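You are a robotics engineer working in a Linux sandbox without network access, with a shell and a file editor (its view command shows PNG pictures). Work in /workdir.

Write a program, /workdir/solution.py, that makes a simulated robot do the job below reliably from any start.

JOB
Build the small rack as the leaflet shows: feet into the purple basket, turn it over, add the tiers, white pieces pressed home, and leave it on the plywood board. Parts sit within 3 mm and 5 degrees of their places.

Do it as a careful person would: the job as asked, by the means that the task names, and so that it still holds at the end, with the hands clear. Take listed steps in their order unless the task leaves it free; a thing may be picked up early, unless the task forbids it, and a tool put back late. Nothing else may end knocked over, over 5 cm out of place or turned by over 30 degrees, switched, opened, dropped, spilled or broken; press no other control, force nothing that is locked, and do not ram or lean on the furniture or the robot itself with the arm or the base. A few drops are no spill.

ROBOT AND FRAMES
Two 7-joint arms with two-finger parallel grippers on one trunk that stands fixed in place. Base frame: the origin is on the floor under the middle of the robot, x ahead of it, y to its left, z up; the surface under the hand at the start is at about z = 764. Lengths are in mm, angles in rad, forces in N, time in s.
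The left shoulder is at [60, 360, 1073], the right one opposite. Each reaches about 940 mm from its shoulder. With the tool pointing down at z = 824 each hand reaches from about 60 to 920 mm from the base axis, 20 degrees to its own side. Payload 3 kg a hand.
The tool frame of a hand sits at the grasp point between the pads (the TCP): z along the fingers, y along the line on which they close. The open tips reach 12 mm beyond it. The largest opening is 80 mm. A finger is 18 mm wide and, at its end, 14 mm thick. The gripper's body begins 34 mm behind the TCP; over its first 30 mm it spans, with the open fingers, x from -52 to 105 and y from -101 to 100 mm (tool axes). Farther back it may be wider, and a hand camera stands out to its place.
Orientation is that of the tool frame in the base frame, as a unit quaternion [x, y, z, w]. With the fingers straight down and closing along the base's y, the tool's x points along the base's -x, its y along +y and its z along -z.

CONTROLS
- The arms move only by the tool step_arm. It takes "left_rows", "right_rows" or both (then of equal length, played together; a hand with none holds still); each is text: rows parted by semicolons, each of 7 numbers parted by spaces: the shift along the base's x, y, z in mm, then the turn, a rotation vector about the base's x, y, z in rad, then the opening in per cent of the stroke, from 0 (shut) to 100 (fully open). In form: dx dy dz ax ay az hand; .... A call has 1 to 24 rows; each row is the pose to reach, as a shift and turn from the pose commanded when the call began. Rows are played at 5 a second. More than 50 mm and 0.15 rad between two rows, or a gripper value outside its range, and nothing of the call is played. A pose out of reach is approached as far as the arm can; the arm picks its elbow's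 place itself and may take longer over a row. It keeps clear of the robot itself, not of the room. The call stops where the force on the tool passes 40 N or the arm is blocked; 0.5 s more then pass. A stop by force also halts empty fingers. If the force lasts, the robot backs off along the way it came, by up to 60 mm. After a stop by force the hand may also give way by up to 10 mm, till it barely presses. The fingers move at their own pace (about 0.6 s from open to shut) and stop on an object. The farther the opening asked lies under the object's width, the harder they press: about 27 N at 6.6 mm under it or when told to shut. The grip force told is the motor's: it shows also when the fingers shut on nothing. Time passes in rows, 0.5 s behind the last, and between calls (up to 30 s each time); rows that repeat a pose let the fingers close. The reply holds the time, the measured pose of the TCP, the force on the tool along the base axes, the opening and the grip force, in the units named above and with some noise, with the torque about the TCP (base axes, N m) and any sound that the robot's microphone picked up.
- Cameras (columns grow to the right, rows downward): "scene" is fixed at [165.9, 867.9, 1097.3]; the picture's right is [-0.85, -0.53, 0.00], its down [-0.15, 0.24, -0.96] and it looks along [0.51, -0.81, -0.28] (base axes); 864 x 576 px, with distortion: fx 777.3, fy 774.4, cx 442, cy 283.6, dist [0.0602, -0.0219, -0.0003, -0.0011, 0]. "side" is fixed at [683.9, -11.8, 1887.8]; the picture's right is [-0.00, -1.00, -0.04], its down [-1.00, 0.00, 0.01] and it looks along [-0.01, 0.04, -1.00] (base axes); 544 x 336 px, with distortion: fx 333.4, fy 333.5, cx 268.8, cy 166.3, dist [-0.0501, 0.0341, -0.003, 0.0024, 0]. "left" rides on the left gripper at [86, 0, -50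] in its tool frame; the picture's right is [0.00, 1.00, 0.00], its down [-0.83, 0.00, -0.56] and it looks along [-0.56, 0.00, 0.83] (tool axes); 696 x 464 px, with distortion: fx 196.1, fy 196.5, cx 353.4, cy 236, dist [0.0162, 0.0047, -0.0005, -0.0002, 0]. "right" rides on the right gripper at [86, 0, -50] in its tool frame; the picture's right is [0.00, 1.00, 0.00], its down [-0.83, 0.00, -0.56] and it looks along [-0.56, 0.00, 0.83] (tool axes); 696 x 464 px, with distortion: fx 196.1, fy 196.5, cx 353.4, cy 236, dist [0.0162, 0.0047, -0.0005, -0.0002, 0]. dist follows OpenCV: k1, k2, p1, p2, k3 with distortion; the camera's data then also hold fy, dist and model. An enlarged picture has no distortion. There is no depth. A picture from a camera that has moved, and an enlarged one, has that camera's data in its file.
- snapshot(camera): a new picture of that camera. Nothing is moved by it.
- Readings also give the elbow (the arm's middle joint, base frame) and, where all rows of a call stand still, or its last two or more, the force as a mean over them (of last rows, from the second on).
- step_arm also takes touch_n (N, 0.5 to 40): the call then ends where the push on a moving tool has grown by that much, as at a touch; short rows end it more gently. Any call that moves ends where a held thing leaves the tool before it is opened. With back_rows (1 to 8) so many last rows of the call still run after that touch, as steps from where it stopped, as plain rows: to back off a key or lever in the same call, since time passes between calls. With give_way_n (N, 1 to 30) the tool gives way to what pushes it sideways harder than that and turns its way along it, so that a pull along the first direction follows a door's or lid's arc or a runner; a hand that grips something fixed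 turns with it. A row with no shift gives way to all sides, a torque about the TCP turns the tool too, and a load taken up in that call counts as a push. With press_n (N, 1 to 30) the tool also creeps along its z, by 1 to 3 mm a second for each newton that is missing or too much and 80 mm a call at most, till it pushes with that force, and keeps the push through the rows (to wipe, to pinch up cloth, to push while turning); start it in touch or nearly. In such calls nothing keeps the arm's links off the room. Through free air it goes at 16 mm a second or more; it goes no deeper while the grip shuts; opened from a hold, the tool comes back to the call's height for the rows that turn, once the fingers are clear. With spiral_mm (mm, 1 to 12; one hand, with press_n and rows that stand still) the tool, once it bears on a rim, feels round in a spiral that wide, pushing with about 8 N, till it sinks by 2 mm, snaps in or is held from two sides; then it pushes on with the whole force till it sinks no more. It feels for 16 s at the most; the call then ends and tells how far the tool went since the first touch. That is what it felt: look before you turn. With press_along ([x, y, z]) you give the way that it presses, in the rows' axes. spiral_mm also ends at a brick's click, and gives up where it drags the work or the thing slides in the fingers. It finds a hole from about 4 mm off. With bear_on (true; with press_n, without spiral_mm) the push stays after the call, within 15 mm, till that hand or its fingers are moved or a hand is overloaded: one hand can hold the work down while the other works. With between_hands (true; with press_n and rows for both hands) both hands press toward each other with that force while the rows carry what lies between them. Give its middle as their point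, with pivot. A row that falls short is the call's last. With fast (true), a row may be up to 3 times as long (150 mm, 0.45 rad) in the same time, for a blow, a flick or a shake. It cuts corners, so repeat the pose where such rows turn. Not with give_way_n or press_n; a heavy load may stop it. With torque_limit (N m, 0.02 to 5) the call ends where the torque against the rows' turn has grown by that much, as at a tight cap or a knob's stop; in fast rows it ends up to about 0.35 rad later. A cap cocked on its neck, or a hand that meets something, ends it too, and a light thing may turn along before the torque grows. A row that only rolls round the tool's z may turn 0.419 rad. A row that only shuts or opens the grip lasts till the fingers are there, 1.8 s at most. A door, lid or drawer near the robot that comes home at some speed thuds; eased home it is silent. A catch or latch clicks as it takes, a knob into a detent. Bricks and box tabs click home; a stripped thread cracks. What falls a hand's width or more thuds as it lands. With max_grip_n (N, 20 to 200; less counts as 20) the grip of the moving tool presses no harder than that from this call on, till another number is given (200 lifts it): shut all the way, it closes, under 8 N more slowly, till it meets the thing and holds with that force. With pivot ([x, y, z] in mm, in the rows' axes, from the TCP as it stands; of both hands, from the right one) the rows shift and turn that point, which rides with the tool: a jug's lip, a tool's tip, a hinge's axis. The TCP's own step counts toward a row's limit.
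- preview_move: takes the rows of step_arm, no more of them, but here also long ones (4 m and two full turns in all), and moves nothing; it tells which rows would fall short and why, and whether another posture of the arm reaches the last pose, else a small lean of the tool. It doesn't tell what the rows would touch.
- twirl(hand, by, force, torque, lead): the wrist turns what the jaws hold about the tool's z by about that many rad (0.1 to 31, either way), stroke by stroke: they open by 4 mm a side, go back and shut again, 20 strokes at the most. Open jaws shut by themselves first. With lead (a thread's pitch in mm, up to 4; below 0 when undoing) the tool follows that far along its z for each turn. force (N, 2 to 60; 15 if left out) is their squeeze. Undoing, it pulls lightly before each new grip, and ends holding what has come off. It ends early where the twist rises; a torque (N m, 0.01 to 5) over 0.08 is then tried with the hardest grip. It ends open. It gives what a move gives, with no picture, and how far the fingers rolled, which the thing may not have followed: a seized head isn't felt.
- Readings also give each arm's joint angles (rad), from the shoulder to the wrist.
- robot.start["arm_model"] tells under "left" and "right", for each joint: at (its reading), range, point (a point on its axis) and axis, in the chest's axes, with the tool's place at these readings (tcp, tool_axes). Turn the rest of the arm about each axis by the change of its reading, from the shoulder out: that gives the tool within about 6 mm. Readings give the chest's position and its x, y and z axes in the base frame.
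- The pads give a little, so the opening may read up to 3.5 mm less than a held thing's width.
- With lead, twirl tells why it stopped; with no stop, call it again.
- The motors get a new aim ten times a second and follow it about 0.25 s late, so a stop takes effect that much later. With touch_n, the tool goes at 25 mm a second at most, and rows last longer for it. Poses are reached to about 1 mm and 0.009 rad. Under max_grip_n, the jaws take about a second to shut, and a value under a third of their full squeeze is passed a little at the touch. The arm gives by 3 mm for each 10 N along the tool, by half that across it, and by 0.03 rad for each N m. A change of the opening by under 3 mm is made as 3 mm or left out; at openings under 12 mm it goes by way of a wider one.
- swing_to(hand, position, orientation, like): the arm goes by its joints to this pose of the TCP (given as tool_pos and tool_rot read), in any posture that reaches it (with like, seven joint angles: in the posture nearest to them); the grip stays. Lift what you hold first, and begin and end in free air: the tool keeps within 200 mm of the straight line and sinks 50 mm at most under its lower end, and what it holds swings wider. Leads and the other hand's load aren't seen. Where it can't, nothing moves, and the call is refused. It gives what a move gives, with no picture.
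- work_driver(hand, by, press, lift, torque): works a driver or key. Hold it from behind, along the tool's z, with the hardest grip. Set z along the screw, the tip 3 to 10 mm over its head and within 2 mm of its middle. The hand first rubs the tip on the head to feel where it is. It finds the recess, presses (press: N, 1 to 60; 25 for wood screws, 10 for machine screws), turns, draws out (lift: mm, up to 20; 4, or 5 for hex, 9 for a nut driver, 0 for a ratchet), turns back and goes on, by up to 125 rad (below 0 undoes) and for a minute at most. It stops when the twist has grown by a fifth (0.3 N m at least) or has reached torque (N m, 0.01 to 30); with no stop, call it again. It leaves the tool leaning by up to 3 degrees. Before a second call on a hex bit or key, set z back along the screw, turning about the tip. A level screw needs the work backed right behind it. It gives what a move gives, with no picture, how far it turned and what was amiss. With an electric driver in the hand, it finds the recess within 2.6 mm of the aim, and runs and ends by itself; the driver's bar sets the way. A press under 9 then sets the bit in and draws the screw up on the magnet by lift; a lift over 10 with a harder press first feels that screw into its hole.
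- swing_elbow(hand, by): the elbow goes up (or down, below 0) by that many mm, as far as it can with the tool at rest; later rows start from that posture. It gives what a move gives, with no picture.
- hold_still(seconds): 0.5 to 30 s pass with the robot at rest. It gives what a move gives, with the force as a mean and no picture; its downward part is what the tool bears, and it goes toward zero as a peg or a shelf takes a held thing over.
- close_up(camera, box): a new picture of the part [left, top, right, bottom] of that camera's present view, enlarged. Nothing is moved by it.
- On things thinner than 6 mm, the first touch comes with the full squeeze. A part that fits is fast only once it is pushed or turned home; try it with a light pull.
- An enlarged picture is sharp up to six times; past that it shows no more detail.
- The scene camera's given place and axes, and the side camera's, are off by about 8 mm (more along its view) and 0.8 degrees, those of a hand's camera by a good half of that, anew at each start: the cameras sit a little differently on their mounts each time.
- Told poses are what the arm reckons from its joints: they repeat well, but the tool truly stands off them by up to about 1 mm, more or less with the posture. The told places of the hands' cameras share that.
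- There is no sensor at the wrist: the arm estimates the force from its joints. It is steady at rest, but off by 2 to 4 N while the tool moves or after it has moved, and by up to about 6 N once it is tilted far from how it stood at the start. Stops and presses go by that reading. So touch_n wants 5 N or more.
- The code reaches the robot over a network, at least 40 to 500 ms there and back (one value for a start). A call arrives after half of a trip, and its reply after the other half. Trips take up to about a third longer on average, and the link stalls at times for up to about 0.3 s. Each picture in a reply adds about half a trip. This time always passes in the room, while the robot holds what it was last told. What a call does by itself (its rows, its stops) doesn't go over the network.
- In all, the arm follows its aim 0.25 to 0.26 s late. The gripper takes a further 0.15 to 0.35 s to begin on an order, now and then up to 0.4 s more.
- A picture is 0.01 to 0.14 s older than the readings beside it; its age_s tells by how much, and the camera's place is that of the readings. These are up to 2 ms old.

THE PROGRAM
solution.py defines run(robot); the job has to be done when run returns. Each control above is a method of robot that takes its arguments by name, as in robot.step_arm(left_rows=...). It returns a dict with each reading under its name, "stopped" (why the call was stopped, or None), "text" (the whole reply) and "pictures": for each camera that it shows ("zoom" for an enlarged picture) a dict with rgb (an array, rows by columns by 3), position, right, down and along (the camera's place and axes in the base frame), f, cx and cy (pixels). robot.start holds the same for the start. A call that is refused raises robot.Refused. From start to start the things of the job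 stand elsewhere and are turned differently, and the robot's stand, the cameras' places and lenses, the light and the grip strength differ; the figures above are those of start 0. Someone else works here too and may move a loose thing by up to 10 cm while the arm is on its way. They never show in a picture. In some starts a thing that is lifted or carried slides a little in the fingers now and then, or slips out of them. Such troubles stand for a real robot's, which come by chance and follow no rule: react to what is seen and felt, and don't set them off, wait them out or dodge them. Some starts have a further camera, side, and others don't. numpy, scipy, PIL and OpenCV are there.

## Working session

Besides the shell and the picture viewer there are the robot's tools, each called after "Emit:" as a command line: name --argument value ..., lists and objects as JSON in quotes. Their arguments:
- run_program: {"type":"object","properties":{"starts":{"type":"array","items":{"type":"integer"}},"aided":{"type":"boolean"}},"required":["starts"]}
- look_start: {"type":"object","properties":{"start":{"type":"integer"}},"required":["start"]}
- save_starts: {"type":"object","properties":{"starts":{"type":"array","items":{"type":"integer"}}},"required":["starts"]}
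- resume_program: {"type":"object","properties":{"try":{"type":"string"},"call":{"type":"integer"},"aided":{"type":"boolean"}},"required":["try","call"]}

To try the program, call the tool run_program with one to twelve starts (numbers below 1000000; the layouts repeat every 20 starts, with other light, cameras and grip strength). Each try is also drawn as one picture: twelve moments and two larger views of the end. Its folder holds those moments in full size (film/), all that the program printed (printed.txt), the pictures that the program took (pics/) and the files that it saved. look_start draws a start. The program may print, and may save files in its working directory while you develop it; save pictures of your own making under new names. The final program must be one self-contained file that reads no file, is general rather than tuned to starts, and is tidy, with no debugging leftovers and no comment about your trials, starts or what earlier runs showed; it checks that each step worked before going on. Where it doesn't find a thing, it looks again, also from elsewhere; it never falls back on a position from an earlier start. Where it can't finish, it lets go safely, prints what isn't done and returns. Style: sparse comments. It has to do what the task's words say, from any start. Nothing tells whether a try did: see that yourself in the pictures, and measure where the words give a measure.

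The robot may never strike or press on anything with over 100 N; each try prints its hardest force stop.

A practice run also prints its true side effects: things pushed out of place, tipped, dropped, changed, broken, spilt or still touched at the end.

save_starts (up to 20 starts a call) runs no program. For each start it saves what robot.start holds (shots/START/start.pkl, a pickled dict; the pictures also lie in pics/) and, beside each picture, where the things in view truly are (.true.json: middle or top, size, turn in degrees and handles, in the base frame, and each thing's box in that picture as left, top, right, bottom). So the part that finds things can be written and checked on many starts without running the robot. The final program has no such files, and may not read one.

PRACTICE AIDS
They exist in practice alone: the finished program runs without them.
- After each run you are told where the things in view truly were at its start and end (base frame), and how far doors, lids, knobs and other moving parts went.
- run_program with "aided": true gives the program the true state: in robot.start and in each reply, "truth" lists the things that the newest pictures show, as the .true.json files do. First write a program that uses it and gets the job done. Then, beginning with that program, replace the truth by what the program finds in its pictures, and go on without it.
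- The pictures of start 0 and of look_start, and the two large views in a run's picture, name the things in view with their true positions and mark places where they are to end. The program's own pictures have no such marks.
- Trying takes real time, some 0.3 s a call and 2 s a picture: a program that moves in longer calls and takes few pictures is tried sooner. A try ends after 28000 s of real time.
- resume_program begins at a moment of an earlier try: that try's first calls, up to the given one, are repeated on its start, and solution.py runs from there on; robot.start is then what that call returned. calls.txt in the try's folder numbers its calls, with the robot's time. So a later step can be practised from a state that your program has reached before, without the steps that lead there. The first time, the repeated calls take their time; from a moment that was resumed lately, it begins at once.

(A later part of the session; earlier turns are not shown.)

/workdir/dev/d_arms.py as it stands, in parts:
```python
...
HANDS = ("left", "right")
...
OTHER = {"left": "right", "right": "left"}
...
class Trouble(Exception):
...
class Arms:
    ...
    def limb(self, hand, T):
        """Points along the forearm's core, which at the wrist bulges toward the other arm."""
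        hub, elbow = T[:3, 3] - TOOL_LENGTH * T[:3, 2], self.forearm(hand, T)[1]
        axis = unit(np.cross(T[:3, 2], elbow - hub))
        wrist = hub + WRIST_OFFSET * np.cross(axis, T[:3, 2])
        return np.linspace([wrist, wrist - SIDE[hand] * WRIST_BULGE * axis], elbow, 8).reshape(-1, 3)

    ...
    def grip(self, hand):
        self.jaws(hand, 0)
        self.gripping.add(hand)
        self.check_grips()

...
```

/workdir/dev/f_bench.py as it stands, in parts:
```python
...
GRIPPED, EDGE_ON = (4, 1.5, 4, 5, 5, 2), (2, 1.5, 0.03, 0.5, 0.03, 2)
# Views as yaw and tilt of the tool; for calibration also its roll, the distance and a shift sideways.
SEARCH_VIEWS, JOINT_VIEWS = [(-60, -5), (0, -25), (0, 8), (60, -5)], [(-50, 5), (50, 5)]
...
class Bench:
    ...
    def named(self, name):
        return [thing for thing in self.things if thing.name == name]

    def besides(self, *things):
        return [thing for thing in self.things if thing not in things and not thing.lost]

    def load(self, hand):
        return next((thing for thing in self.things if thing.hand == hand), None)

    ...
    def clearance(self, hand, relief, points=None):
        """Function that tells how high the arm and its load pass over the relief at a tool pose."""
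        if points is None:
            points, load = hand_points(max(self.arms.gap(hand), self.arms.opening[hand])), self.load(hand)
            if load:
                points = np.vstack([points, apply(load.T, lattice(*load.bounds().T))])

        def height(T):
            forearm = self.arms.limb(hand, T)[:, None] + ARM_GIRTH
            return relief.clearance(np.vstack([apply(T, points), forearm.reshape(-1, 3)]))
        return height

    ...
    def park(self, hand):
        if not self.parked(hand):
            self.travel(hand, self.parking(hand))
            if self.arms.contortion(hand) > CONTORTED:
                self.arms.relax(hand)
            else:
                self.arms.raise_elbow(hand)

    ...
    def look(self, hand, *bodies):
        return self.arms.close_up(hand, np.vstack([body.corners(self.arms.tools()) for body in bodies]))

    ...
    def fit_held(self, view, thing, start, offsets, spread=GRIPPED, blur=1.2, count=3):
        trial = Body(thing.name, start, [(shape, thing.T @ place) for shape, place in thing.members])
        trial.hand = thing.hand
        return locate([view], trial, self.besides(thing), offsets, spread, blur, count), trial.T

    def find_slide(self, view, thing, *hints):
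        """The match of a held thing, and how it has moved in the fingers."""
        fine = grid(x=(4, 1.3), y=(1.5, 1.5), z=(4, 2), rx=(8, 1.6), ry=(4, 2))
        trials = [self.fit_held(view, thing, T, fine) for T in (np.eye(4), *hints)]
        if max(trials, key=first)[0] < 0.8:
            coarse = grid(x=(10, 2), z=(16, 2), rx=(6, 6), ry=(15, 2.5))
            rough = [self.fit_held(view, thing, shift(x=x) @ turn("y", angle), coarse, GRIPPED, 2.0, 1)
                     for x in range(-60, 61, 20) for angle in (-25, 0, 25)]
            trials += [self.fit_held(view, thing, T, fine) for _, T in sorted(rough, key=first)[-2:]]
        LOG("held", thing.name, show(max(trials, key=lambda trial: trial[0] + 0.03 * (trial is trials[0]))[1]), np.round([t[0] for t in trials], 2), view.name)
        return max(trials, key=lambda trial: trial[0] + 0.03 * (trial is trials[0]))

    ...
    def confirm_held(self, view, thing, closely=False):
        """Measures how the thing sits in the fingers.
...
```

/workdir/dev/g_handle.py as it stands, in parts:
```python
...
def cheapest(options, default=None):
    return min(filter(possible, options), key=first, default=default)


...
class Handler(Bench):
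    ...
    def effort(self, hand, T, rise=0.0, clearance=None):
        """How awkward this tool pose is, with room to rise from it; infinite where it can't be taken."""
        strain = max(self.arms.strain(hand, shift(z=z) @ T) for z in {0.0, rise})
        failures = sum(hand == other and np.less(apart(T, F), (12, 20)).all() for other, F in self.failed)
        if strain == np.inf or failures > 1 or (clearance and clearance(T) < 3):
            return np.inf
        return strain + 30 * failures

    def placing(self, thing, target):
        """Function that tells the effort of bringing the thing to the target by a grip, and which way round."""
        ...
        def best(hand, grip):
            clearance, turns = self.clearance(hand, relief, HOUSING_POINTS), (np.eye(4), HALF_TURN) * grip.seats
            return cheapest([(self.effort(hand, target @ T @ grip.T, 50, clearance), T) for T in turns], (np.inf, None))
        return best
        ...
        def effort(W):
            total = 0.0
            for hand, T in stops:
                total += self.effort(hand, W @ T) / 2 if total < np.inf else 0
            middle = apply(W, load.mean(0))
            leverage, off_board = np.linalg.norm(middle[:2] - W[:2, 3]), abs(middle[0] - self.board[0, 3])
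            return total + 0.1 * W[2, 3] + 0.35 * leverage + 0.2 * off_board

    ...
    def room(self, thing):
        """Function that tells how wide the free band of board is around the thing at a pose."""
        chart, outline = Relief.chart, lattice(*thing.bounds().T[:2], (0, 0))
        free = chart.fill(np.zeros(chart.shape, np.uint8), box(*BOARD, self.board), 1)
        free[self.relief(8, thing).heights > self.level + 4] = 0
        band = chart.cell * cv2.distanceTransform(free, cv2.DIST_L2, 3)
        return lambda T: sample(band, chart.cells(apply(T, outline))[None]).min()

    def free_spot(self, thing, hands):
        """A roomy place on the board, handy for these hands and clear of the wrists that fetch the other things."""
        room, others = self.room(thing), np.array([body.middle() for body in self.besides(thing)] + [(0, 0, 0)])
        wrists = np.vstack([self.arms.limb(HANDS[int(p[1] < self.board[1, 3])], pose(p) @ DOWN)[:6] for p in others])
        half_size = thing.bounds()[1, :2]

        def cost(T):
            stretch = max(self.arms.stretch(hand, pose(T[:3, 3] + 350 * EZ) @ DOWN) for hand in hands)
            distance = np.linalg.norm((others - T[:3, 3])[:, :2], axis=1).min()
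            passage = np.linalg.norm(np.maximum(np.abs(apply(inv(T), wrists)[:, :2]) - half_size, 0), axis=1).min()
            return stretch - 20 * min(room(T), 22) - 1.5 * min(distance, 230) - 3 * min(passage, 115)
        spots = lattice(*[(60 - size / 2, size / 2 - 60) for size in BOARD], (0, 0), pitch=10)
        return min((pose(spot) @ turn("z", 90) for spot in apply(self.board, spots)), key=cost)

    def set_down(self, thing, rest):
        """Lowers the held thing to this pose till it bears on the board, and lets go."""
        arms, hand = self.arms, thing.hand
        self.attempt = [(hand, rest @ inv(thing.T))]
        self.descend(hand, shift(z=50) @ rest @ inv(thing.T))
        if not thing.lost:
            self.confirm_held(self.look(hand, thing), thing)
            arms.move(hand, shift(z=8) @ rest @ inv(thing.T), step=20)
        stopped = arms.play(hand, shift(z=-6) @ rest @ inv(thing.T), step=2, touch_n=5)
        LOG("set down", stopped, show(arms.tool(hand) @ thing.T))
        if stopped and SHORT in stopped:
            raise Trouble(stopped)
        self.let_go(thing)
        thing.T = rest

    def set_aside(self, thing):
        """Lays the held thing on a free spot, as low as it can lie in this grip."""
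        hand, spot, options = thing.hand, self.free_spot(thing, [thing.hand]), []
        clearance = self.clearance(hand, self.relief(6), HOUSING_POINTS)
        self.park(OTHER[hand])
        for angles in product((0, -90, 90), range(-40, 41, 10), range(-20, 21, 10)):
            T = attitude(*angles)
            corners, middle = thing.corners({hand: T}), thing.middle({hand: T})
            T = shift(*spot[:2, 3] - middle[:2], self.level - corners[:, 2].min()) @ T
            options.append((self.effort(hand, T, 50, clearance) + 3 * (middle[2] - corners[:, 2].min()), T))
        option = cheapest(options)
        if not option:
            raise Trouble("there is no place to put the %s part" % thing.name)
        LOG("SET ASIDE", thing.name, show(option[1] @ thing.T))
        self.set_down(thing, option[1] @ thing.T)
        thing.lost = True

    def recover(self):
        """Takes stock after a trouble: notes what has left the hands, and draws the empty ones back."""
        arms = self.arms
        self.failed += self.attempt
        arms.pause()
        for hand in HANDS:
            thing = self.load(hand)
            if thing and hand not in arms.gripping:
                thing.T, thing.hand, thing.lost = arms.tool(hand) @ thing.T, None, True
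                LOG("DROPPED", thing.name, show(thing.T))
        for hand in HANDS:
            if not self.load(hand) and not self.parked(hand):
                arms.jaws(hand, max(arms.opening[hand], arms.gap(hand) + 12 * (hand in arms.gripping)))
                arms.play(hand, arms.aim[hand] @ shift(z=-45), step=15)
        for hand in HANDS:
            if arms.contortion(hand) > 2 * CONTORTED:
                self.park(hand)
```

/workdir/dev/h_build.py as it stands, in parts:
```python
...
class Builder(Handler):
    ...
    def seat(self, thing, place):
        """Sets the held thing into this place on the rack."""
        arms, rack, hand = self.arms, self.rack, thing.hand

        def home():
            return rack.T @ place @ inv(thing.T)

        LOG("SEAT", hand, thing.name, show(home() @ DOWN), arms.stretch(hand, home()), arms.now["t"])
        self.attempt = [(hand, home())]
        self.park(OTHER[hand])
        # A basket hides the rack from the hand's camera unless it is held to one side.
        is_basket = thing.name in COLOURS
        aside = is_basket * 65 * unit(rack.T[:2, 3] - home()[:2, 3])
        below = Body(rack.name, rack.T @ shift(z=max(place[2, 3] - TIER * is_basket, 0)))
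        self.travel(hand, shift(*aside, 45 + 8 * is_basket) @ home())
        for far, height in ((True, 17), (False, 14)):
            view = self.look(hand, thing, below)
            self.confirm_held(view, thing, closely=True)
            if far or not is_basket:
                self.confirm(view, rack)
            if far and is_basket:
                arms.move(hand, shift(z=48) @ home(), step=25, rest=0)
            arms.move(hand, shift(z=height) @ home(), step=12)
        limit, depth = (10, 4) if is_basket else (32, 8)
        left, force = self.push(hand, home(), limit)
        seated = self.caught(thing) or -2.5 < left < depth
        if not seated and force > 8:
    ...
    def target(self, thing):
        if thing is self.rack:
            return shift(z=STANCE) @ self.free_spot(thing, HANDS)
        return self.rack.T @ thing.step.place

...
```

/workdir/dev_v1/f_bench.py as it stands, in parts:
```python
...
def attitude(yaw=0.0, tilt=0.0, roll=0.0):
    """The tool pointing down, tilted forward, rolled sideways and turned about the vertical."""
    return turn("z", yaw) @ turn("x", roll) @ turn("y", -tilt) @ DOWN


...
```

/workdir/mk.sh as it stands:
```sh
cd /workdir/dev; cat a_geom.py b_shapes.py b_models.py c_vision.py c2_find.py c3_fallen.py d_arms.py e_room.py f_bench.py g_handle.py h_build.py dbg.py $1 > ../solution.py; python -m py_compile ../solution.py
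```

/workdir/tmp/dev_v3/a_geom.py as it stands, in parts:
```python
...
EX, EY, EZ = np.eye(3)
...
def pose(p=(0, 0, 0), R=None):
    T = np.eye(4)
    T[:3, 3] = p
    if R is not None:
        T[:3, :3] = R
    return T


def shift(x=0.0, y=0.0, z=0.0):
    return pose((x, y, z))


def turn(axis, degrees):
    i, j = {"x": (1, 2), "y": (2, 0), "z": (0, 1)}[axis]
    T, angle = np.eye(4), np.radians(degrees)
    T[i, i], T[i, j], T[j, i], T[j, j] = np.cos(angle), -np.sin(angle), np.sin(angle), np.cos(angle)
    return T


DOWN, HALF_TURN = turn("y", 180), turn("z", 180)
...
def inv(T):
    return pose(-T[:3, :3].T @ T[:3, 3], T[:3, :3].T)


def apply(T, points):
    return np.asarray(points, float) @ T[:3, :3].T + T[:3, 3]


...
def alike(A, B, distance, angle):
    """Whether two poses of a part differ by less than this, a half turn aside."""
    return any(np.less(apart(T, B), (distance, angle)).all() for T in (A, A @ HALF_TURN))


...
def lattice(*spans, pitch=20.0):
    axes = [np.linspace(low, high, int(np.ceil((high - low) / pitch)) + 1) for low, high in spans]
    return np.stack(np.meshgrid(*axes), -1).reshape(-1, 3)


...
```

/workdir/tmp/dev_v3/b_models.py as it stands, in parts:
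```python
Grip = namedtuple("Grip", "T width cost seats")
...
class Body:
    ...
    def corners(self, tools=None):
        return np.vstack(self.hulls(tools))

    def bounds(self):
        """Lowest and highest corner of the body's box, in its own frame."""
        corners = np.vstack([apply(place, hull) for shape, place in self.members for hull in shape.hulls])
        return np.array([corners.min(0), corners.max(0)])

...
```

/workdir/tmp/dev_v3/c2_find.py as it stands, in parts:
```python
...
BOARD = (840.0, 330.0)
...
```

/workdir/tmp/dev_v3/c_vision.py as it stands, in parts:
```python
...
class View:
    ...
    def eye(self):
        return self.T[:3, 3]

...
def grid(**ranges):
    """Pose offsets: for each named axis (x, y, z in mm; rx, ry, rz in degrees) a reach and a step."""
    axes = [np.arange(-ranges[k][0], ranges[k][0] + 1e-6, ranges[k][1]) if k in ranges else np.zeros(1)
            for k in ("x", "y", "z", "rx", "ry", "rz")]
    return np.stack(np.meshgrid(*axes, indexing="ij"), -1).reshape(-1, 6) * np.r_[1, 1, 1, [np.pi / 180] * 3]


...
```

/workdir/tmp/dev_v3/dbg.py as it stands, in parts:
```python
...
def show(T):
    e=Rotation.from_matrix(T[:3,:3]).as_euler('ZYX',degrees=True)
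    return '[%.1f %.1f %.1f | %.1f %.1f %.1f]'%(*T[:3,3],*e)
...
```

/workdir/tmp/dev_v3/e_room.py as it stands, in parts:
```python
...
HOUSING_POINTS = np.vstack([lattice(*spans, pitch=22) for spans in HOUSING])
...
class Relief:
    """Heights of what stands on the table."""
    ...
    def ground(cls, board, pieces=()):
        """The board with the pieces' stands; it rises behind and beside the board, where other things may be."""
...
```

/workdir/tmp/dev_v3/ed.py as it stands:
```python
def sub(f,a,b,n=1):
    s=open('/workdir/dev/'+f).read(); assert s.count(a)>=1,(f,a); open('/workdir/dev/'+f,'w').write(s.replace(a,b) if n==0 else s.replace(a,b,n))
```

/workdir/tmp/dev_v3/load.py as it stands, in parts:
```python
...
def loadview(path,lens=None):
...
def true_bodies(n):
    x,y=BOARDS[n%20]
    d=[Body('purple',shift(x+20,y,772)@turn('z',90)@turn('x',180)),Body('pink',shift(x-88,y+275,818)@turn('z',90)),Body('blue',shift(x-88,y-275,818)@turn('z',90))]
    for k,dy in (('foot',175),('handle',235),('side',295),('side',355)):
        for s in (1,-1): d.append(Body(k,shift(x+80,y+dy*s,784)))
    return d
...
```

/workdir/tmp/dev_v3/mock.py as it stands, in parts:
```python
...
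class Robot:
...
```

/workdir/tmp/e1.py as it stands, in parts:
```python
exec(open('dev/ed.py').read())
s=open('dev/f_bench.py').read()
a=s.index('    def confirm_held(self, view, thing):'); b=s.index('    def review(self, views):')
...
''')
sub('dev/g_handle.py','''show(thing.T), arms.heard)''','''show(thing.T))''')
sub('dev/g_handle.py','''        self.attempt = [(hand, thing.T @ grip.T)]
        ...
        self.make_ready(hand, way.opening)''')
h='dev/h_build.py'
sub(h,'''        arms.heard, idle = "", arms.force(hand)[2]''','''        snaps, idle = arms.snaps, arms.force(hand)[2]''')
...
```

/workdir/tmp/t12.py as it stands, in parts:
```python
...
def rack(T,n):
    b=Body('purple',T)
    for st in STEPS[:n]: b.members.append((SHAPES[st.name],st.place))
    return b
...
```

```bash
cd /workdir; cat > tmp/e2.py <<'E'
exec(open('dev/ed.py').read())
f='f_bench.py'
sub(f,'''                points = np.vstack([points, apply(load.T, lattice(*load.bounds().T))])
''','''                points = np.vstack([points] + [apply(T @ load.T, lattice(*load.bounds().T)) for T in SWAYS])
''')
sub(f,'''        """Function that tells how high the arm and its load pass over the relief at a tool pose."""''',
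'''        """Function that tells how high the arm and its load, even if that sags, pass over the relief at a pose."""''')
sub(f,'''# Views as yaw and tilt''','''SWAYS = [np.eye(4)] + [turn(axis, angle) for axis in "xy" for angle in (-20, 20)]
SLIDES = ([shift(x=x) @ turn("y", angle) for x in range(-60, 61, 20) for angle in (-25, 0, 25)]
          + [turn("x", angle) for angle in range(-36, 37, 9) if angle])
# Views as yaw and tilt''')
sub(f,'''            coarse = grid(x=(10, 2), z=(16, 2), rx=(6, 6), ry=(15, 2.5))
            rough = [self.fit_held(view, thing, shift(x=x) @ turn("y", angle), coarse, GRIPPED, 2.0, 1)
                     for x in range(-60, 61, 20) for angle in (-25, 0, 25)]
            trials += [self.fit_held(view, thing, T, fine) for _, T in sorted(rough, key=first)[-2:]]
''','''            coarse, starts = grid(x=(10, 2), z=(16, 2), rx=(4, 2), ry=(12.5, 2.5)), SLIDES
            for keep in (4, 2):
                rough = sorted((self.fit_held(view, thing, T, coarse, GRIPPED, 2.0, 1) for T in starts), key=first)
                starts = [T for _, T in rough[-keep:]]
            trials += [self.fit_held(view, thing, T, fine) for T in starts]
''')
s=open('dev/g_handle.py').read()
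a=s.index('    def free_spot(self'); b=s.index('    def set_down(self')
s=s[:a]+'''    def free_spots(self, thing, hands, pitch):
        """Places on the board, best first: roomy, handy for these hands, and clear of wrists that fetch things."""
        room, others = self.room(thing), np.array([body.middle() for body in self.besides(thing)] + [(0, 0, 0)])
        wrists = np.vstack([self.arms.limb(HANDS[int(p[1] < self.board[1, 3])], pose(p) @ DOWN)[:6] for p in others])
        half_size = thing.bounds()[1, :2]

        def cost(T):
            stretch = max(self.arms.stretch(hand, pose(T[:3, 3] + 350 * EZ) @ DOWN) for hand in hands)
            distance = np.linalg.norm((others - T[:3, 3])[:, :2], axis=1).min()
            passage = np.linalg.norm(np.maximum(np.abs(apply(inv(T), wrists)[:, :2]) - half_size, 0), axis=1).min()
            return stretch - 20 * min(room(T), 22) - 1.5 * min(distance, 230) - 3 * min(passage, 115)
        spots = lattice(*[(60 - size / 2, size / 2 - 60) for size in BOARD], (0, 0), pitch=pitch)
        return sorted((pose(spot) @ turn("z", 90) for spot in apply(self.board, spots)), key=cost)

'''+s[b:]
a=s.index('    def set_aside(self'); b=s.index('    def recover(self')
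s=s[:a]+'''    def set_aside(self, thing):
        """Lays the held thing on a free spot, as low as it can lie in this grip."""
        hand, relief, room, layings = thing.hand, self.relief(6), self.room(thing), []
        clearance = self.clearance(hand, relief, HOUSING_POINTS)
        for angles in product((0, -90, 90), range(-40, 41, 10), range(-30, 31, 10)):
            T = attitude(*angles)
            middle, bottom = thing.middle({hand: T}), thing.corners({hand: T})[:, 2].min()
            layings.append((3 * (middle[2] - bottom), shift(*-middle[:2], -bottom) @ T))
        self.park(OTHER[hand])
        for spot in self.free_spots(thing, [hand], 30):
            poses = [(height, pose(spot[:3, 3]) @ T) for height, T in layings]
            option = cheapest((height + self.effort(hand, T, 50, clearance), T) for height, T in poses
                              if room(T @ thing.T) > 0)
            if option and option[0] < min(layings, key=first)[0] + 120:
                LOG("SET ASIDE", thing.name, show(option[1] @ thing.T), option[0])
                self.set_down(thing, option[1] @ thing.T)
                thing.lost = True
                return
        raise Trouble("there is no place to put the %s part" % thing.name)

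'''+s[b:]
s=s.replace('''outline = Relief.chart, lattice(*thing.bounds().T[:2], (0, 0))''','''outline = Relief.chart, lattice(*thing.bounds().T)''')
s=s.replace("self.effort(hand, target @ T @ grip.T, 50, clearance)","self.effort(hand, target @ T @ grip.T, 70, clearance)")
open('dev/g_handle.py','w').write(s)
h='h_build.py'
sub(h,"self.free_spot(thing, HANDS)","self.free_spots(thing, HANDS, 10)[0]")
sub(h,"shift(*aside, 45 + 8 * is_basket) @ home())","shift(*aside, 55 + 30 * is_basket) @ home())")
sub(h,'''            view = self.look(hand, thing, below)
            self.confirm_held(view, thing, closely=True)
''','''            view, before = self.look(hand, thing, below), thing.T
            self.confirm_held(view, thing, closely=True)
            if not alike(thing.T, before, 8, 6):
                return
''')
sub(h,'''        """Sets the held thing into this place on the rack."""''','''        """Sets the held thing into this place on the rack; one that has slid in the fingers is planned anew."""''')
E
python tmp/e2.py; sed -i 's/^if __name__.*/if __name__=="__main__":/' dev/dry.py; cat > tmp/t22.py <<'E'
exec(open('/workdir/dev/load.py').read())
exec(open('/workdir/dev/mock.py').read().split("os.makedirs")[0])
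def LOG(*a): print(*a)
def DRAW(*a): pass
for path in ('024_start50/v098_left','024_start50/v099_right','014_start30/v069_left','014_start30/v070_left','023_start13/v043_right'):
    v=loadview('/workdir/runs/'+path+'.pkl'); b=Builder(Robot(10)); b.things=v.things; t=time.time()
    b.find_slide(v,[t for t in v.things if t.hand][0]); print(round(time.time()-t))
v=loadview('/workdir/runs/024_start50/v100_right.pkl')
b=Builder(Robot(10)); b.things=v.things; b.board=v.board; b.level=v.board[2,3]
b.ground=Relief.ground(b.board,true_bodies(10)[3:]); b.rack=b.named('purple')[0]
th=b.named('blue')[0]; b.park=lambda h:0; b.set_down=lambda *a:0
for S in (np.eye(4),turn('x',18)):
    th.T=S@th.T; t=time.time(); b.set_aside(th); print(round(time.time()-t)); th.lost=False
    print(b.placing(th,b.rack.T@shift(z=204))('left',Grip(inv(th.T),16,0,True))[0])
E
python tmp/t22.py; (for n in 10 16; do python dev/dry.py $n & done; wait;for n in 7 11; do python dev/dry.py $n & done; wait) 2>&1 | cut -c1-330
```

```text
held blue [0.1 0.5 0.4 | 0.2 -0.2 18.3] [0.35 0.88 0.88] v098_left
4
held blue [0.1 1.6 0.4 | -0.1 -0.3 17.8] [0.25 0.71 0.72] v099_right
5
held blue [-44.8 0.5 -0.0 | 0.0 -0.0 0.5] [0.46 0.82 0.82] v069_left
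4
held blue [-48.3 0.1 -5.1 | 0.4 -5.9 -0.1] [0.4  0.93 0.92] v070_left
4
held handle [8.1 -0.8 -11.7 | 0.5 -11.4 -0.7] [0.74 0.84 0.83] v043_right
3
SET ASIDE blue [660.6 508.0 818.8 | 90.1 0.0 -1.0] 107.56168881743915
0
30.95575115474929
SET ASIDE blue [659.8 508.0 820.5 | 90.1 0.0 -3.0] 125.28811887945001
0
26.051406331468066
10 (735, 210) The rack is built site [-75. -30.] worst 691 Lfo+175/0 Lfo-175/21 Lpu+0/0 <HO [734.  20. 971.]> Lsi+295/7 Rsi-355/14 Lpi+275/8 Lsi+355/14 Rsi-295/14 Lbl-275/8 Lha+235/7(95) Rha-235/28(112) t13
16 (735, 110) The rack is built site [-75. -10.] worst 696 Lfo+175/7 Rfo-175/21 Lpu+0/0 <HO [734.  20. 963.]> Lsi+295/7 Rsi-355/7 Lpi+275/8 Lsi+355/7 Rsi-295/7 Rbl-275/8 Lha+235/0(88) Rha-235/21(113) t13
11 (585, 60) The rack is built site [-75. -10.] worst 567 Lfo+175/0 Rfo-175/0 Lpu+0/0 <HO [584. -30. 959.]> Lsi+295/0 Rsi-355/0 Lpi+275/8 Lsi+355/0 Rsi-295/0 Rbl-275/8 Rha-235/14(112) Lha+235/0(95) t13
7 (535, 260) The rack is built site [-75. -30.] worst 630 Lfo+175/0 Lfo-175/0 Lpu+0/0 <HO [534.  70. 971.]> Lsi+295/0 Lsi+355/0 Lpi+275/8 Lsi-295/0 Lsi-355/0 Lbl-275/8(116) Lha+235/0(89) Rha-235/0(107) t14
```

```bash
cd /workdir; sh mk.sh; cp -r dev tmp/dev_v4; cat > tmp/sum.sh <<'E'
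for d in "$@"; do echo "== $d leant $(grep -c leant $d/log.txt) witness $(grep -c witnessed $d/log.txt) press $(grep -c '^PRESS' $d/log.txt) $(grep -c 'short ' $d/log.txt)"; grep -E "^(TROUBLE|DROPPED|DRAW OUT|SET ASIDE|  witnessed|INJECT)" $d/log.txt | cut -c1-110; done
E
```

```text
(no output)
```

Emit:
run_program --starts '[50,42,44,56,47]' --aided true

```text
start 50: the program ran to its end; ended at 633 s after 345 calls; force stops 0; side effects: none; picture: runs/025_start50/film.png
truly, at the start (base frame, mm): plywood board top [735.0, 210.0, 772.0], turned -90.0 degrees; purple basket middle [755.0, 210.0, 795.0], turned -90.0 degrees; small pink basket middle [647.0, 485.0, 795.0], turned -90.0 degrees; small blue basket middle [647.0, -65.0, 795.0], turned -90.0 degrees; small foot panel middle [815.0, 385.0, 801.0], turned -90.0 degrees; small foot panel middle [815.0, 35.0, 801.0], turned -90.0 degrees; small side panel middle [815.0, 505.0, 821.0], turned -90.0 degrees; small side panel middle [815.0, -85.0, 821.0], turned -90.0 degrees; small side panel middle [815.0, 565.0, 821.0], turned -90.0 degrees; small side panel middle [815.0, -145.0, 821.0], turned -90.0 degrees; arched handle middle [815.0, 445.0, 800.0], turned -90.0 degrees; arched handle middle [815.0, -25.0, 800.0], turned -90.0 degrees; rack parts board middle [735.0, 210.0, 774.0], turned -90.0 degrees; rack leaflet middle [1037.0, 153.0, 897.0], turned -91.0 degrees
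truly, at the end (base frame, mm): purple basket middle [664.0, 188.0, 821.0], turned -90.0 degrees; small pink basket middle [665.0, 188.0, 923.0], turned -90.0 degrees; small blue basket middle [665.0, 188.0, 1025.0], turned -90.0 degrees; small foot panel middle [664.0, 103.0, 800.0], turned -90.0 degrees; small foot panel middle [664.0, 273.0, 800.0], turned -90.0 degrees; small side panel middle [665.0, 273.0, 881.0], turned -90.0 degrees; small side panel middle [664.0, 103.0, 983.0], turned -90.0 degrees; small side panel middle [665.0, 273.0, 983.0], turned -90.0 degrees; small side panel middle [664.0, 103.0, 881.0], turned -90.0 degrees; arched handle middle [665.0, 273.0, 1064.0], turned -90.0 degrees; arched handle middle [665.0, 103.0, 1064.0], turned -90.0 degrees
truly, parts that move: right tool box catch turns from 0 (shut) to 100 (open) degrees: 0 at the start, 0 to 0 on the way, 0 at the end
The rack is built and stands on the board.

start 42: the program ran to its end; ended at 547 s after 353 calls; force stops 0; side effects: none; picture: runs/025_start42/film.png
truly, at the start (base frame, mm): plywood board top [635.0, 210.0, 772.0], turned -90.0 degrees; purple basket middle [655.0, 210.0, 795.0], turned -90.0 degrees; small pink basket middle [547.0, 485.0, 795.0], turned -90.0 degrees; small blue basket middle [547.0, -65.0, 795.0], turned -90.0 degrees; small foot panel middle [715.0, 385.0, 801.0], turned -90.0 degrees; small foot panel middle [715.0, 35.0, 801.0], turned -90.0 degrees; small side panel middle [715.0, 505.0, 821.0], turned -90.0 degrees; small side panel middle [715.0, -85.0, 821.0], turned -90.0 degrees; small side panel middle [715.0, 565.0, 821.0], turned -90.0 degrees; small side panel middle [715.0, -145.0,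 821.0], turned -90.0 degrees; arched handle middle [715.0, 445.0, 800.0], turned -90.0 degrees; arched handle middle [715.0, -25.0, 800.0], turned -90.0 degrees; rack parts board middle [635.0, 210.0, 774.0], turned -90.0 degrees; right tool box catch middle [838.0, -477.0, 896.0], turned to 0.0 degrees (shut 0.0, open 100.0); rubber mallet middle [860.0, -300.0, 793.0], turned 6.0 degrees
truly, at the end (base frame, mm): plywood board top [635.0, 210.0, 772.0], turned -90.0 degrees; purple basket middle [562.0, 178.0, 821.0], turned -91.0 degrees; small pink basket middle [563.0, 178.0, 923.0], turned -91.0 degrees; small blue basket middle [563.0, 178.0, 1025.0], turned -91.0 degrees; small foot panel middle [564.0, 263.0, 800.0], turned -91.0 degrees; small foot panel middle [560.0, 93.0, 800.0], turned -91.0 degrees; small side panel middle [564.0, 263.0, 881.0], turned -91.0 degrees; small side panel middle [561.0, 93.0, 983.0], turned -91.0 degrees; small side panel middle [565.0, 263.0, 983.0], turned -91.0 degrees; small side panel middle [561.0, 93.0, 881.0], turned -91.0 degrees; arched handle middle [565.0, 263.0, 1064.0], turned -91.0 degrees; arched handle middle [561.0, 93.0, 1064.0], turned -91.0 degrees
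truly, parts that move: right tool box catch turns from 0 (shut) to 100 (open) degrees: 0 at the start, 0 to 0 on the way, 0 at the end
The rack is built and stands on the board.

start 44: the program ran to its end; ended at 608 s after 336 calls; force stops 0; side effects: none; picture: runs/025_start44/film.png
truly, at the start (base frame, mm): plywood board top [585.0, 210.0, 772.0], turned -90.0 degrees; purple basket middle [605.0, 210.0, 795.0], turned -90.0 degrees; small pink basket middle [497.0, 485.0, 795.0], turned -90.0 degrees; small blue basket middle [497.0, -65.0, 795.0], turned -90.0 degrees; small foot panel middle [665.0, 385.0, 801.0], turned -90.0 degrees; small foot panel middle [665.0, 35.0, 801.0], turned -90.0 degrees; small side panel middle [665.0, 505.0, 821.0], turned -90.0 degrees; small side panel middle [665.0, -85.0, 821.0], turned -90.0 degrees; small side panel middle [665.0, 565.0, 821.0], turned -90.0 degrees; small side panel middle [665.0, -145.0, 821.0], turned -90.0 degrees; arched handle middle [665.0, 445.0, 800.0], turned -90.0 degrees; arched handle middle [665.0, -25.0, 800.0], turned -90.0 degrees; rack parts board middle [585.0, 210.0, 774.0], turned -90.0 degrees; rack leaflet middle [862.0, 175.0, 897.0], turned -90.0 degrees; right tool box catch middle [788.0, -477.0, 896.0], turned to 0.0 degrees (shut 0.0, open 100.0)
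truly, at the end (base frame, mm): plywood board top [585.0, 210.0, 772.0], turned -90.0 degrees; purple basket middle [513.0, 177.0, 821.0], turned -91.0 degrees; small pink basket middle [513.0, 177.0, 923.0], turned -91.0 degrees; small blue basket middle [513.0, 177.0, 1025.0], turned -91.0 degrees; small foot panel middle [512.0, 92.0, 800.0], turned -91.0 degrees; small foot panel middle [514.0, 262.0, 800.0], turned -91.0 degrees; small side panel middle [514.0, 262.0, 983.0], turned -91.0 degrees; small side panel middle [512.0, 92.0, 881.0], turned -91.0 degrees; small side panel middle [514.0, 262.0, 881.0], turned -91.0 degrees; small side panel middle [512.0, 92.0, 983.0], turned -91.0 degrees; arched handle middle [514.0, 262.0, 1064.0], turned -91.0 degrees; arched handle middle [512.0, 92.0, 1064.0], turned -91.0 degrees
truly, parts that move: right tool box catch turns from 0 (shut) to 100 (open) degrees: 0 at the start, 0 to 0 on the way, 0 at the end
The rack is built and stands on the board.

start 56: the program ran to its end; ended at 578 s after 349 calls; force stops 0; side effects: none; picture: runs/025_start56/film.png
truly, at the start (base frame, mm): plywood board top [735.0, 110.0, 772.0], turned -90.0 degrees; purple basket middle [755.0, 110.0, 795.0], turned -90.0 degrees; small pink basket middle [647.0, 385.0, 795.0], turned -90.0 degrees; small blue basket middle [647.0, -165.0, 795.0], turned -90.0 degrees; small foot panel middle [815.0, 285.0, 801.0], turned -90.0 degrees; small foot panel middle [815.0, -65.0, 801.0], turned -90.0 degrees; small side panel middle [815.0, 405.0, 821.0], turned -90.0 degrees; small side panel middle [815.0, -185.0, 821.0], turned -90.0 degrees; small side panel middle [815.0, 465.0, 821.0],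 turned -90.0 degrees; small side panel middle [815.0, -245.0, 821.0], turned -90.0 degrees; arched handle middle [815.0, 345.0, 800.0], turned -90.0 degrees; arched handle middle [815.0, -125.0, 800.0], turned -90.0 degrees; rack parts board middle [735.0, 110.0, 774.0], turned -90.0 degrees
truly, at the end (base frame, mm): plywood board top [735.0, 110.0, 772.0], turned -90.0 degrees; purple basket middle [664.0, 98.0, 821.0], turned -89.0 degrees; small pink basket middle [665.0, 98.0, 923.0], turned -89.0 degrees; small blue basket middle [665.0, 98.0, 1025.0], turned -89.0 degrees; small foot panel middle [663.0, 183.0, 800.0], turned -89.0 degrees; small foot panel middle [665.0, 13.0, 800.0], turned -89.0 degrees; small side panel middle [664.0, 183.0, 881.0], turned -89.0 degrees; small side panel middle [666.0, 13.0, 983.0], turned -89.0 degrees; small side panel middle [664.0, 183.0, 983.0], turned -89.0 degrees; small side panel middle [665.0, 13.0, 881.0], turned -89.0 degrees; arched handle middle [664.0, 183.0, 1064.0], turned -89.0 degrees; arched handle middle [666.0, 13.0, 1064.0], turned -89.0 degrees
truly, parts that move: right tool box catch turns from 0 (shut) to 100 (open) degrees: 0 at the start, 0 to 0 on the way, 0 at the end
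The rack is built and stands on the board.

start 47: the program ran to its end; ended at 575 s after 355 calls; force stops 0; side effects: none; picture: runs/025_start47/film.png
truly, at the start (base frame, mm): plywood board top [535.0, 260.0, 772.0], turned -90.0 degrees; purple basket middle [555.0, 260.0, 795.0], turned -90.0 degrees; small pink basket middle [447.0, 535.0, 795.0], turned -90.0 degrees; small blue basket middle [447.0, -15.0, 795.0], turned -90.0 degrees; small foot panel middle [615.0, 435.0, 801.0], turned -90.0 degrees; small foot panel middle [615.0, 85.0, 801.0], turned -90.0 degrees; small side panel middle [615.0, 555.0, 821.0], turned -90.0 degrees; small side panel middle [615.0, -35.0, 821.0], turned -90.0 degrees; small side panel middle [615.0, 615.0, 821.0], turned -90.0 degrees; small side panel middle [615.0, -95.0, 821.0], turned -90.0 degrees; arched handle middle [615.0, 495.0, 800.0], turned -90.0 degrees; arched handle middle [615.0, 25.0, 800.0], turned -90.0 degrees; rack parts board middle [535.0, 260.0, 774.0], turned -90.0 degrees; rack leaflet middle [845.0, 188.0, 897.0], turned -86.0 degrees; right tool box catch middle [738.0, -427.0, 896.0], turned to 0.0 degrees (shut 0.0, open 100.0); rubber mallet middle [760.0, -250.0, 793.0], turned 6.0 degrees
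truly, at the end (base frame, mm): purple basket middle [460.0, 228.0, 821.0], turned -91.0 degrees; small pink basket middle [461.0, 228.0, 923.0], turned 89.0 degrees; small blue basket middle [461.0, 229.0, 1025.0], turned -91.0 degrees; small foot panel middle [459.0, 143.0, 800.0], turned -91.0 degrees; small foot panel middle [461.0, 313.0, 800.0], turned -91.0 degrees; small side panel middle [462.0, 313.0, 881.0], turned -91.0 degrees; small side panel middle [462.0, 313.0, 983.0], turned -91.0 degrees; small side panel middle [459.0, 143.0, 881.0], turned -91.0 degrees; small side panel middle [460.0, 143.0, 983.0], turned -91.0 degrees; arched handle middle [462.0, 313.0, 1064.0], turned -91.0 degrees; arched handle middle [460.0, 143.0, 1064.0], turned -91.0 degrees
truly, parts that move: right tool box catch turns from 0 (shut) to 100 (open) degrees: 0 at the start, 0 to 0 on the way, 0 at the end
Trouble: the pink part is not where it was
The rack is built and stands on the board.
```

```bash
cd /workdir; sh tmp/sum.sh runs/025_start*; grep -v '^      #' runs/025_start47/log.txt | grep -B3 -A12 "TROUBLE" | cut -c1-150
```

```text
== runs/025_start42 leant 0 witness 0 press 1 0
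== runs/025_start44 leant 0 witness 0 press 0 0
== runs/025_start47 leant 0 witness 0 press 0 0
TROUBLE the pink part is not where it was
== runs/025_start50 leant 0 witness 2 press 0 0
  witnessed [1.7 -0.6 5.9 | -0.1 -0.5 -0.6] 0.72
  witnessed [2.4 0.9 6.4 | -0.4 -0.3 0.0] 0.71
== runs/025_start56 leant 0 witness 0 press 0 0
choose [[62.0]] 0 0
PICK left pink [392.1 534.1 810.6 | 90.0 0.3 -8.9] [0.0 55.5 -8.0 | -180.0 0.0 -171.0] (16, 0.0, True) 40 32.81 282.6
confirm pink [448.2 535.0 818.7 | 89.7 0.2 -0.0] 0.11 v052_left
TROUBLE the pink part is not where it was
review purple [460.0 226.8 844.2 | 89.7 0.1 0.2] 0.92
review blue [447.7 -15.6 818.1 | 90.0 -0.6 -0.2] 0.0
spot pink [(0.94, '[484.4 584.5 817.6 | 89.8 0.4 -0.3]'), (0.56, '[487.1 582.6 786.0 | 88.5 2.5 -178.6]')]
sight pink [484.4 584.5 817.6 | 89.8 0.4 -0.3] 0.94 v053_left
spot pink [(0.95, '[484.9 584.3 818.8 | 89.9 0.2 -0.0]'), (0.23, '[517.3 535.7 768.5 | 0.5 -0.9 179.3]')]
sight pink [484.9 584.3 818.8 | 89.9 0.2 -0.0] 0.95 v057_left
choose [[50.0]] 0 0
PICK left pink [429.4 584.3 810.8 | 89.9 -0.0 -9.0] [0.0 55.5 -8.0 | -180.0 0.0 -171.0] (16, 0.0, True) 40 21.48 320.8
confirm pink [484.8 584.8 819.0 | 89.8 0.1 -0.1] 0.95 v061_left
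gap 9.2
SEAT left pink [515.6 226.6 938.6 | -90.2 -0.1 -9.3] 427.97 331.2
  unwound left
```

```bash
cd /workdir; grep -v '^      #' runs/025_start50/log.txt | grep -B5 -A9 "witnessed" | cut -c1-150; grep -v '^      #' runs/025_start42/log.txt | grep -B14 -A9 "^PRESS" | cut -c1-150;  grep -A22 "SEAT left pink" runs/025_start47/log.txt | cut -c1-170
```

```text
confirm side [815.7 -145.4 784.7 | 0.0 0.5 -0.1] 0.87 v047_right
gap 5.4
SEAT right side [661.2 103.3 914.5 | 0.1 -13.6 -0.2] 635.56 297.5
held side [1.5 -0.5 6.5 | -0.2 -0.5 -0.6] [0.88] v048_right
held side [2.4 -0.0 5.9 | 1.0 -0.4 -1.8] [0.68 0.67 0.66 0.67] v049_left
  witnessed [1.7 -0.6 5.9 | -0.1 -0.5 -0.6] 0.72
confirm purple [662.2 187.7 844.6 | 90.2 -0.0 0.5] 0.92 v048_right
held side [0.2 0.2 0.4 | 0.1 -0.0 -0.0] [0.88] v050_right
confirm purple [662.2 187.9 844.5 | 90.2 -0.2 0.3] 0.91 v050_right
  push [-0.3 -0.1  9.7] [ 0. -1.  2.] 0
  push [0.1 0.2 8.1] [-0. -2.  6.] 0
  push [-0.6  0.3  5.7] [-1. -2.  8.] 0
  push [0.2 0.9 4.8] [-2. -2. 13.] 0
  push [0.4 0.6 0.4] [-1. -1. 13.] 1
misfit side [-0.1 -0.0 0.6 | -0.0 -0.1 0.0] 0.9 0.87 [661.2 188.3 843.6 | 90.3 -0.1 0.3] v051_left
--
confirm side [815.5 564.4 783.8 | 0.0 0.0 -0.0] 0.9 v058_left
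gap 5.4
SEAT left side [663.1 273.7 1015.9 | 0.6 -13.7 0.3] 491.19 393.0
held side [1.9 0.9 7.4 | -0.4 -0.1 0.1] [0.73 0.7  0.87] v059_left
held side [0.6 -0.7 6.4 | -0.5 -0.3 -0.3] [0.79 0.81] v060_right
  witnessed [2.4 0.9 6.4 | -0.4 -0.3 0.0] 0.71
confirm purple [663.3 188.5 843.7 | 90.3 -0.0 0.2] 0.92 v059_left
held side [-0.0 -0.1 1.0 | -0.1 0.1 -0.3] [0.85] v061_left
confirm purple [662.9 188.5 843.7 | 90.3 -0.0 0.2] 0.92 v061_left
  push [0.7 0.3 9.7] [-1.  0.  0.] 0
  push [0.4 0.  7.4] [-2. -0.  4.] 0
  push [-0.   0.   5.2] [-2.  1.  8.] 0
  push [0.1 0.  4.3] [-3.  0. 12.] 0
  push [-0.2 -0.3 -0.3] [-1.  1. 12.] 1
misfit side [0.0 -0.3 0.2 | 0.1 -0.0 0.7] 0.88 0.91 [663.1 188.4 844.0 | 90.3 0.2 0.1] v062_left
PICK right side [715.5 -86.3 852.4 | 0.0 0.0 -0.1] [0.0 0.0 68.5 | 180.0 0.0 180.0] (6, 0.0, True) 30 32.09 351.4
confirm side [715.8 -86.1 784.2 | -0.0 0.0 -0.1] 0.94 v064_right
gap 5.0
SEAT right side [561.6 94.8 1014.8 | -0.5 0.3 -0.1] 608.31 366.3
held side [-0.2 -1.0 -0.0 | 0.2 0.1 -0.6] [0.94] v065_right
confirm purple [562.1 178.7 844.0 | 89.4 -0.1 0.3] 0.94 v065_right
held side [-0.0 -0.1 0.1 | 0.0 -0.1 0.1] [0.91] v066_right
confirm purple [562.3 178.5 844.2 | 89.4 -0.0 0.3] 0.96 v066_right
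  push [ 0.2 -0.3  9.6] [ 0. -2.  4.] 0
  push [0.2 0.3 7.6] [ 2. -3.  6.] 0
  push [0.2 0.3 5.1] [ 2. -4. 11.] 0
  push [0.4 0.1 4.3] [-0. -4. 16.] 0
  push [-0.   0.6  0.8] [-0. -5. 17.] 1
misfit side [-0.0 0.2 1.8 | -0.1 -0.2 -0.8] 0.87 0.94 [561.8 179.5 843.3 | 89.5 -0.3 0.2] v067_left
PRESS left [582.6 93.4 1028.8 | -0.5 0.2 0.3]
  push [ 0.3 -0.3  8.7] [ 0. -0.  0.] 1
  push [-0.1  0.9  5.4] [-1. -1. -1.] 1
  push [ 0.6 -0.4  2.6] [-0.  1.  5.] 1
  push [ 0.4 -0.5  2.4] [ 1.  2. 11.] 1
  push [ 1.  -0.7  1. ] [ 2.  1. 17.] 1
  push [ 0.5 -0.5  0.7] [ 1. -1. 23.] 1
  push [ 0.1 -0.6  1. ] [ 3. -1. 30.] 1
  push [ 0.1 -0.7  0.9] [ 2. -1. 33.] 1
misfit side [-0.2 0.2 0.8 | -0.1 -0.1 -0.4] 0.86 0.88 [561.5 179.6 843.4 | 89.5 -0.3 0.3] v069_left
SEAT left pink [515.6 226.6 938.6 | -90.2 -0.1 -9.3] 427.97 331.2
  unwound left
      #206 t335 l p[ 440.  406. 1037.] e[-0.2 -0.3  0.4] a[-0.2  0.3 -0.1] F[ 0.  1. -0.] gap9.2 st342 w[-0. 56. -7.] q[-23. -28.  16. 151.   9.  57. -14.] 
      #207 t338 l p[ 451.  226. 1024.] e[ 0.  -0.4  0.3] a[0.1 0.1 0. ] F[2. 0. 1.] gap9.2 st396 w[ -3.  63. -75.] q[  1. -16.  16. 141.   8.  64. -78.] 
held pink [0.1 -1.0 -0.8 | -0.1 -0.0 -0.6] [0.96] v062_left
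confirm purple [459.7 227.2 844.7 | 89.5 -0.2 0.3] 0.92 v062_left
      #209 t340 l p[517. 226. 986.] e[ 1.1 -0.2  0.1] a[ 0.  -0.2 -0.3] F[ 1. -1.  1.] gap9.2 st444 w[ -3.  59. -77.] q[  0.  -1.  16. 131.   3.  59. -77.] 
      #210 t342 l p[516. 226. 956.] e[ 0.1 -0.6  0.6] a[ 0.  -0.1 -0.3] F[ 0. -0. -1.] gap9.2 st436 w[ -3.  55. -77.] q[  0.   2.  16. 133.   2.  55. -76.] 
held pink [-0.2 0.2 0.3 | -0.0 0.1 -0.0] [0.94] v063_left
      #212 t343 l p[517. 225. 953.] e[ 0.5 -1.2  0.3] a[ 0.1 -0.1 -0.3] F[ 1. -1.  0.] gap9.2 st435 w[ -3.  55. -77.] q[  0.   2.  16. 133.   2.  54. -76.] 
      #213 t344 l p[517. 225. 948.] e[ 0.6 -1.1  0.3] a[ 0.1 -0.1 -0.3] F[ 2. -1.  1.] gap9.2 st434 w[ -3.  54. -77.] q[  0.   3.  16. 133.   2.  54. -76.] 
  push [ 0.6 -1.1  9.3] [ 2. -1.  1.] 0
      #214 t346 l p[516. 227. 943.] e[-0.2 -0.4 -0. ] a[ 0.1 -0.1 -0.3] F[ 2. -1.  1.] gap9.2 st432 w[ -3.  53. -77.] q[  0.   3.  16. 134.   2.  53. -76.] 
  push [-0.6  0.5  5. ] [ 2. -1.  1.] 0
      #215 t347 l p[516. 226. 940.] e[-0.1 -0.7  0.3] a[ 0.1 -0.1 -0.3] F[ 2. -1.  0.] gap9.2 st432 w[ -3.  53. -77.] q[  0.   4.  16. 134.   2.  52. -76.] 
  push [-0.  -0.1  1.3] [ 2. -1.  0.] 0
      #216 t349 l p[517. 226. 939.] e[ 0.8 -1.1  3.6] a[ 0.1 -0.1 -0.3] F[-0.  1.  7.] gap9.2 st432 w[ -3.  53. -77.] q[  0.   4.  16. 133.   2.  52. -76.] 
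  push [ 0.9 -0.4  0.6] [-0.  1.  7.] 0
      #217 t350 l p[517. 226. 939.] e[ 1.2 -1.2  6.2] a[ 0.  -0.4 -0.3] F[ 0. -0. 14.] gap9.2 st431 w[ -3.  52. -77.] q[  0.   4.  16. 134.   2.  52. -76.] 
  push [ 0.6 -0.2  0.5] [ 0. -0. 14.] 0
      #218 t351 l p[517. 226. 939.] e[0.1 0.  0.2] a[0.  0.2 0. ] F[-1.  0.  1.] gap9.2 st432 w[ -3.  53. -77.] q[  0.   4.  16. 133.   2.  52. -76.] 
      #219 t353 l p[517. 226. 939.] e[ 0.  -0.1  0.2] a[ 0.3 -0.2  0.1] F[ 0. -1.  1.] gap29.2 st431 w[ -2.  52. -77.] q[  0.   4.  16. 134.   1.  52. -76.] 
      #220 t354 l p[524. 226. 980.] e[ 0.2 -0.4  0.1] a[ 0.3 -0.2  0.1] F[ 2. -0.  1.] gap29.2 st448 w[ -2.  59. -77.] q[  0.   1.  15. 130.   2.  58. -76.] 
```

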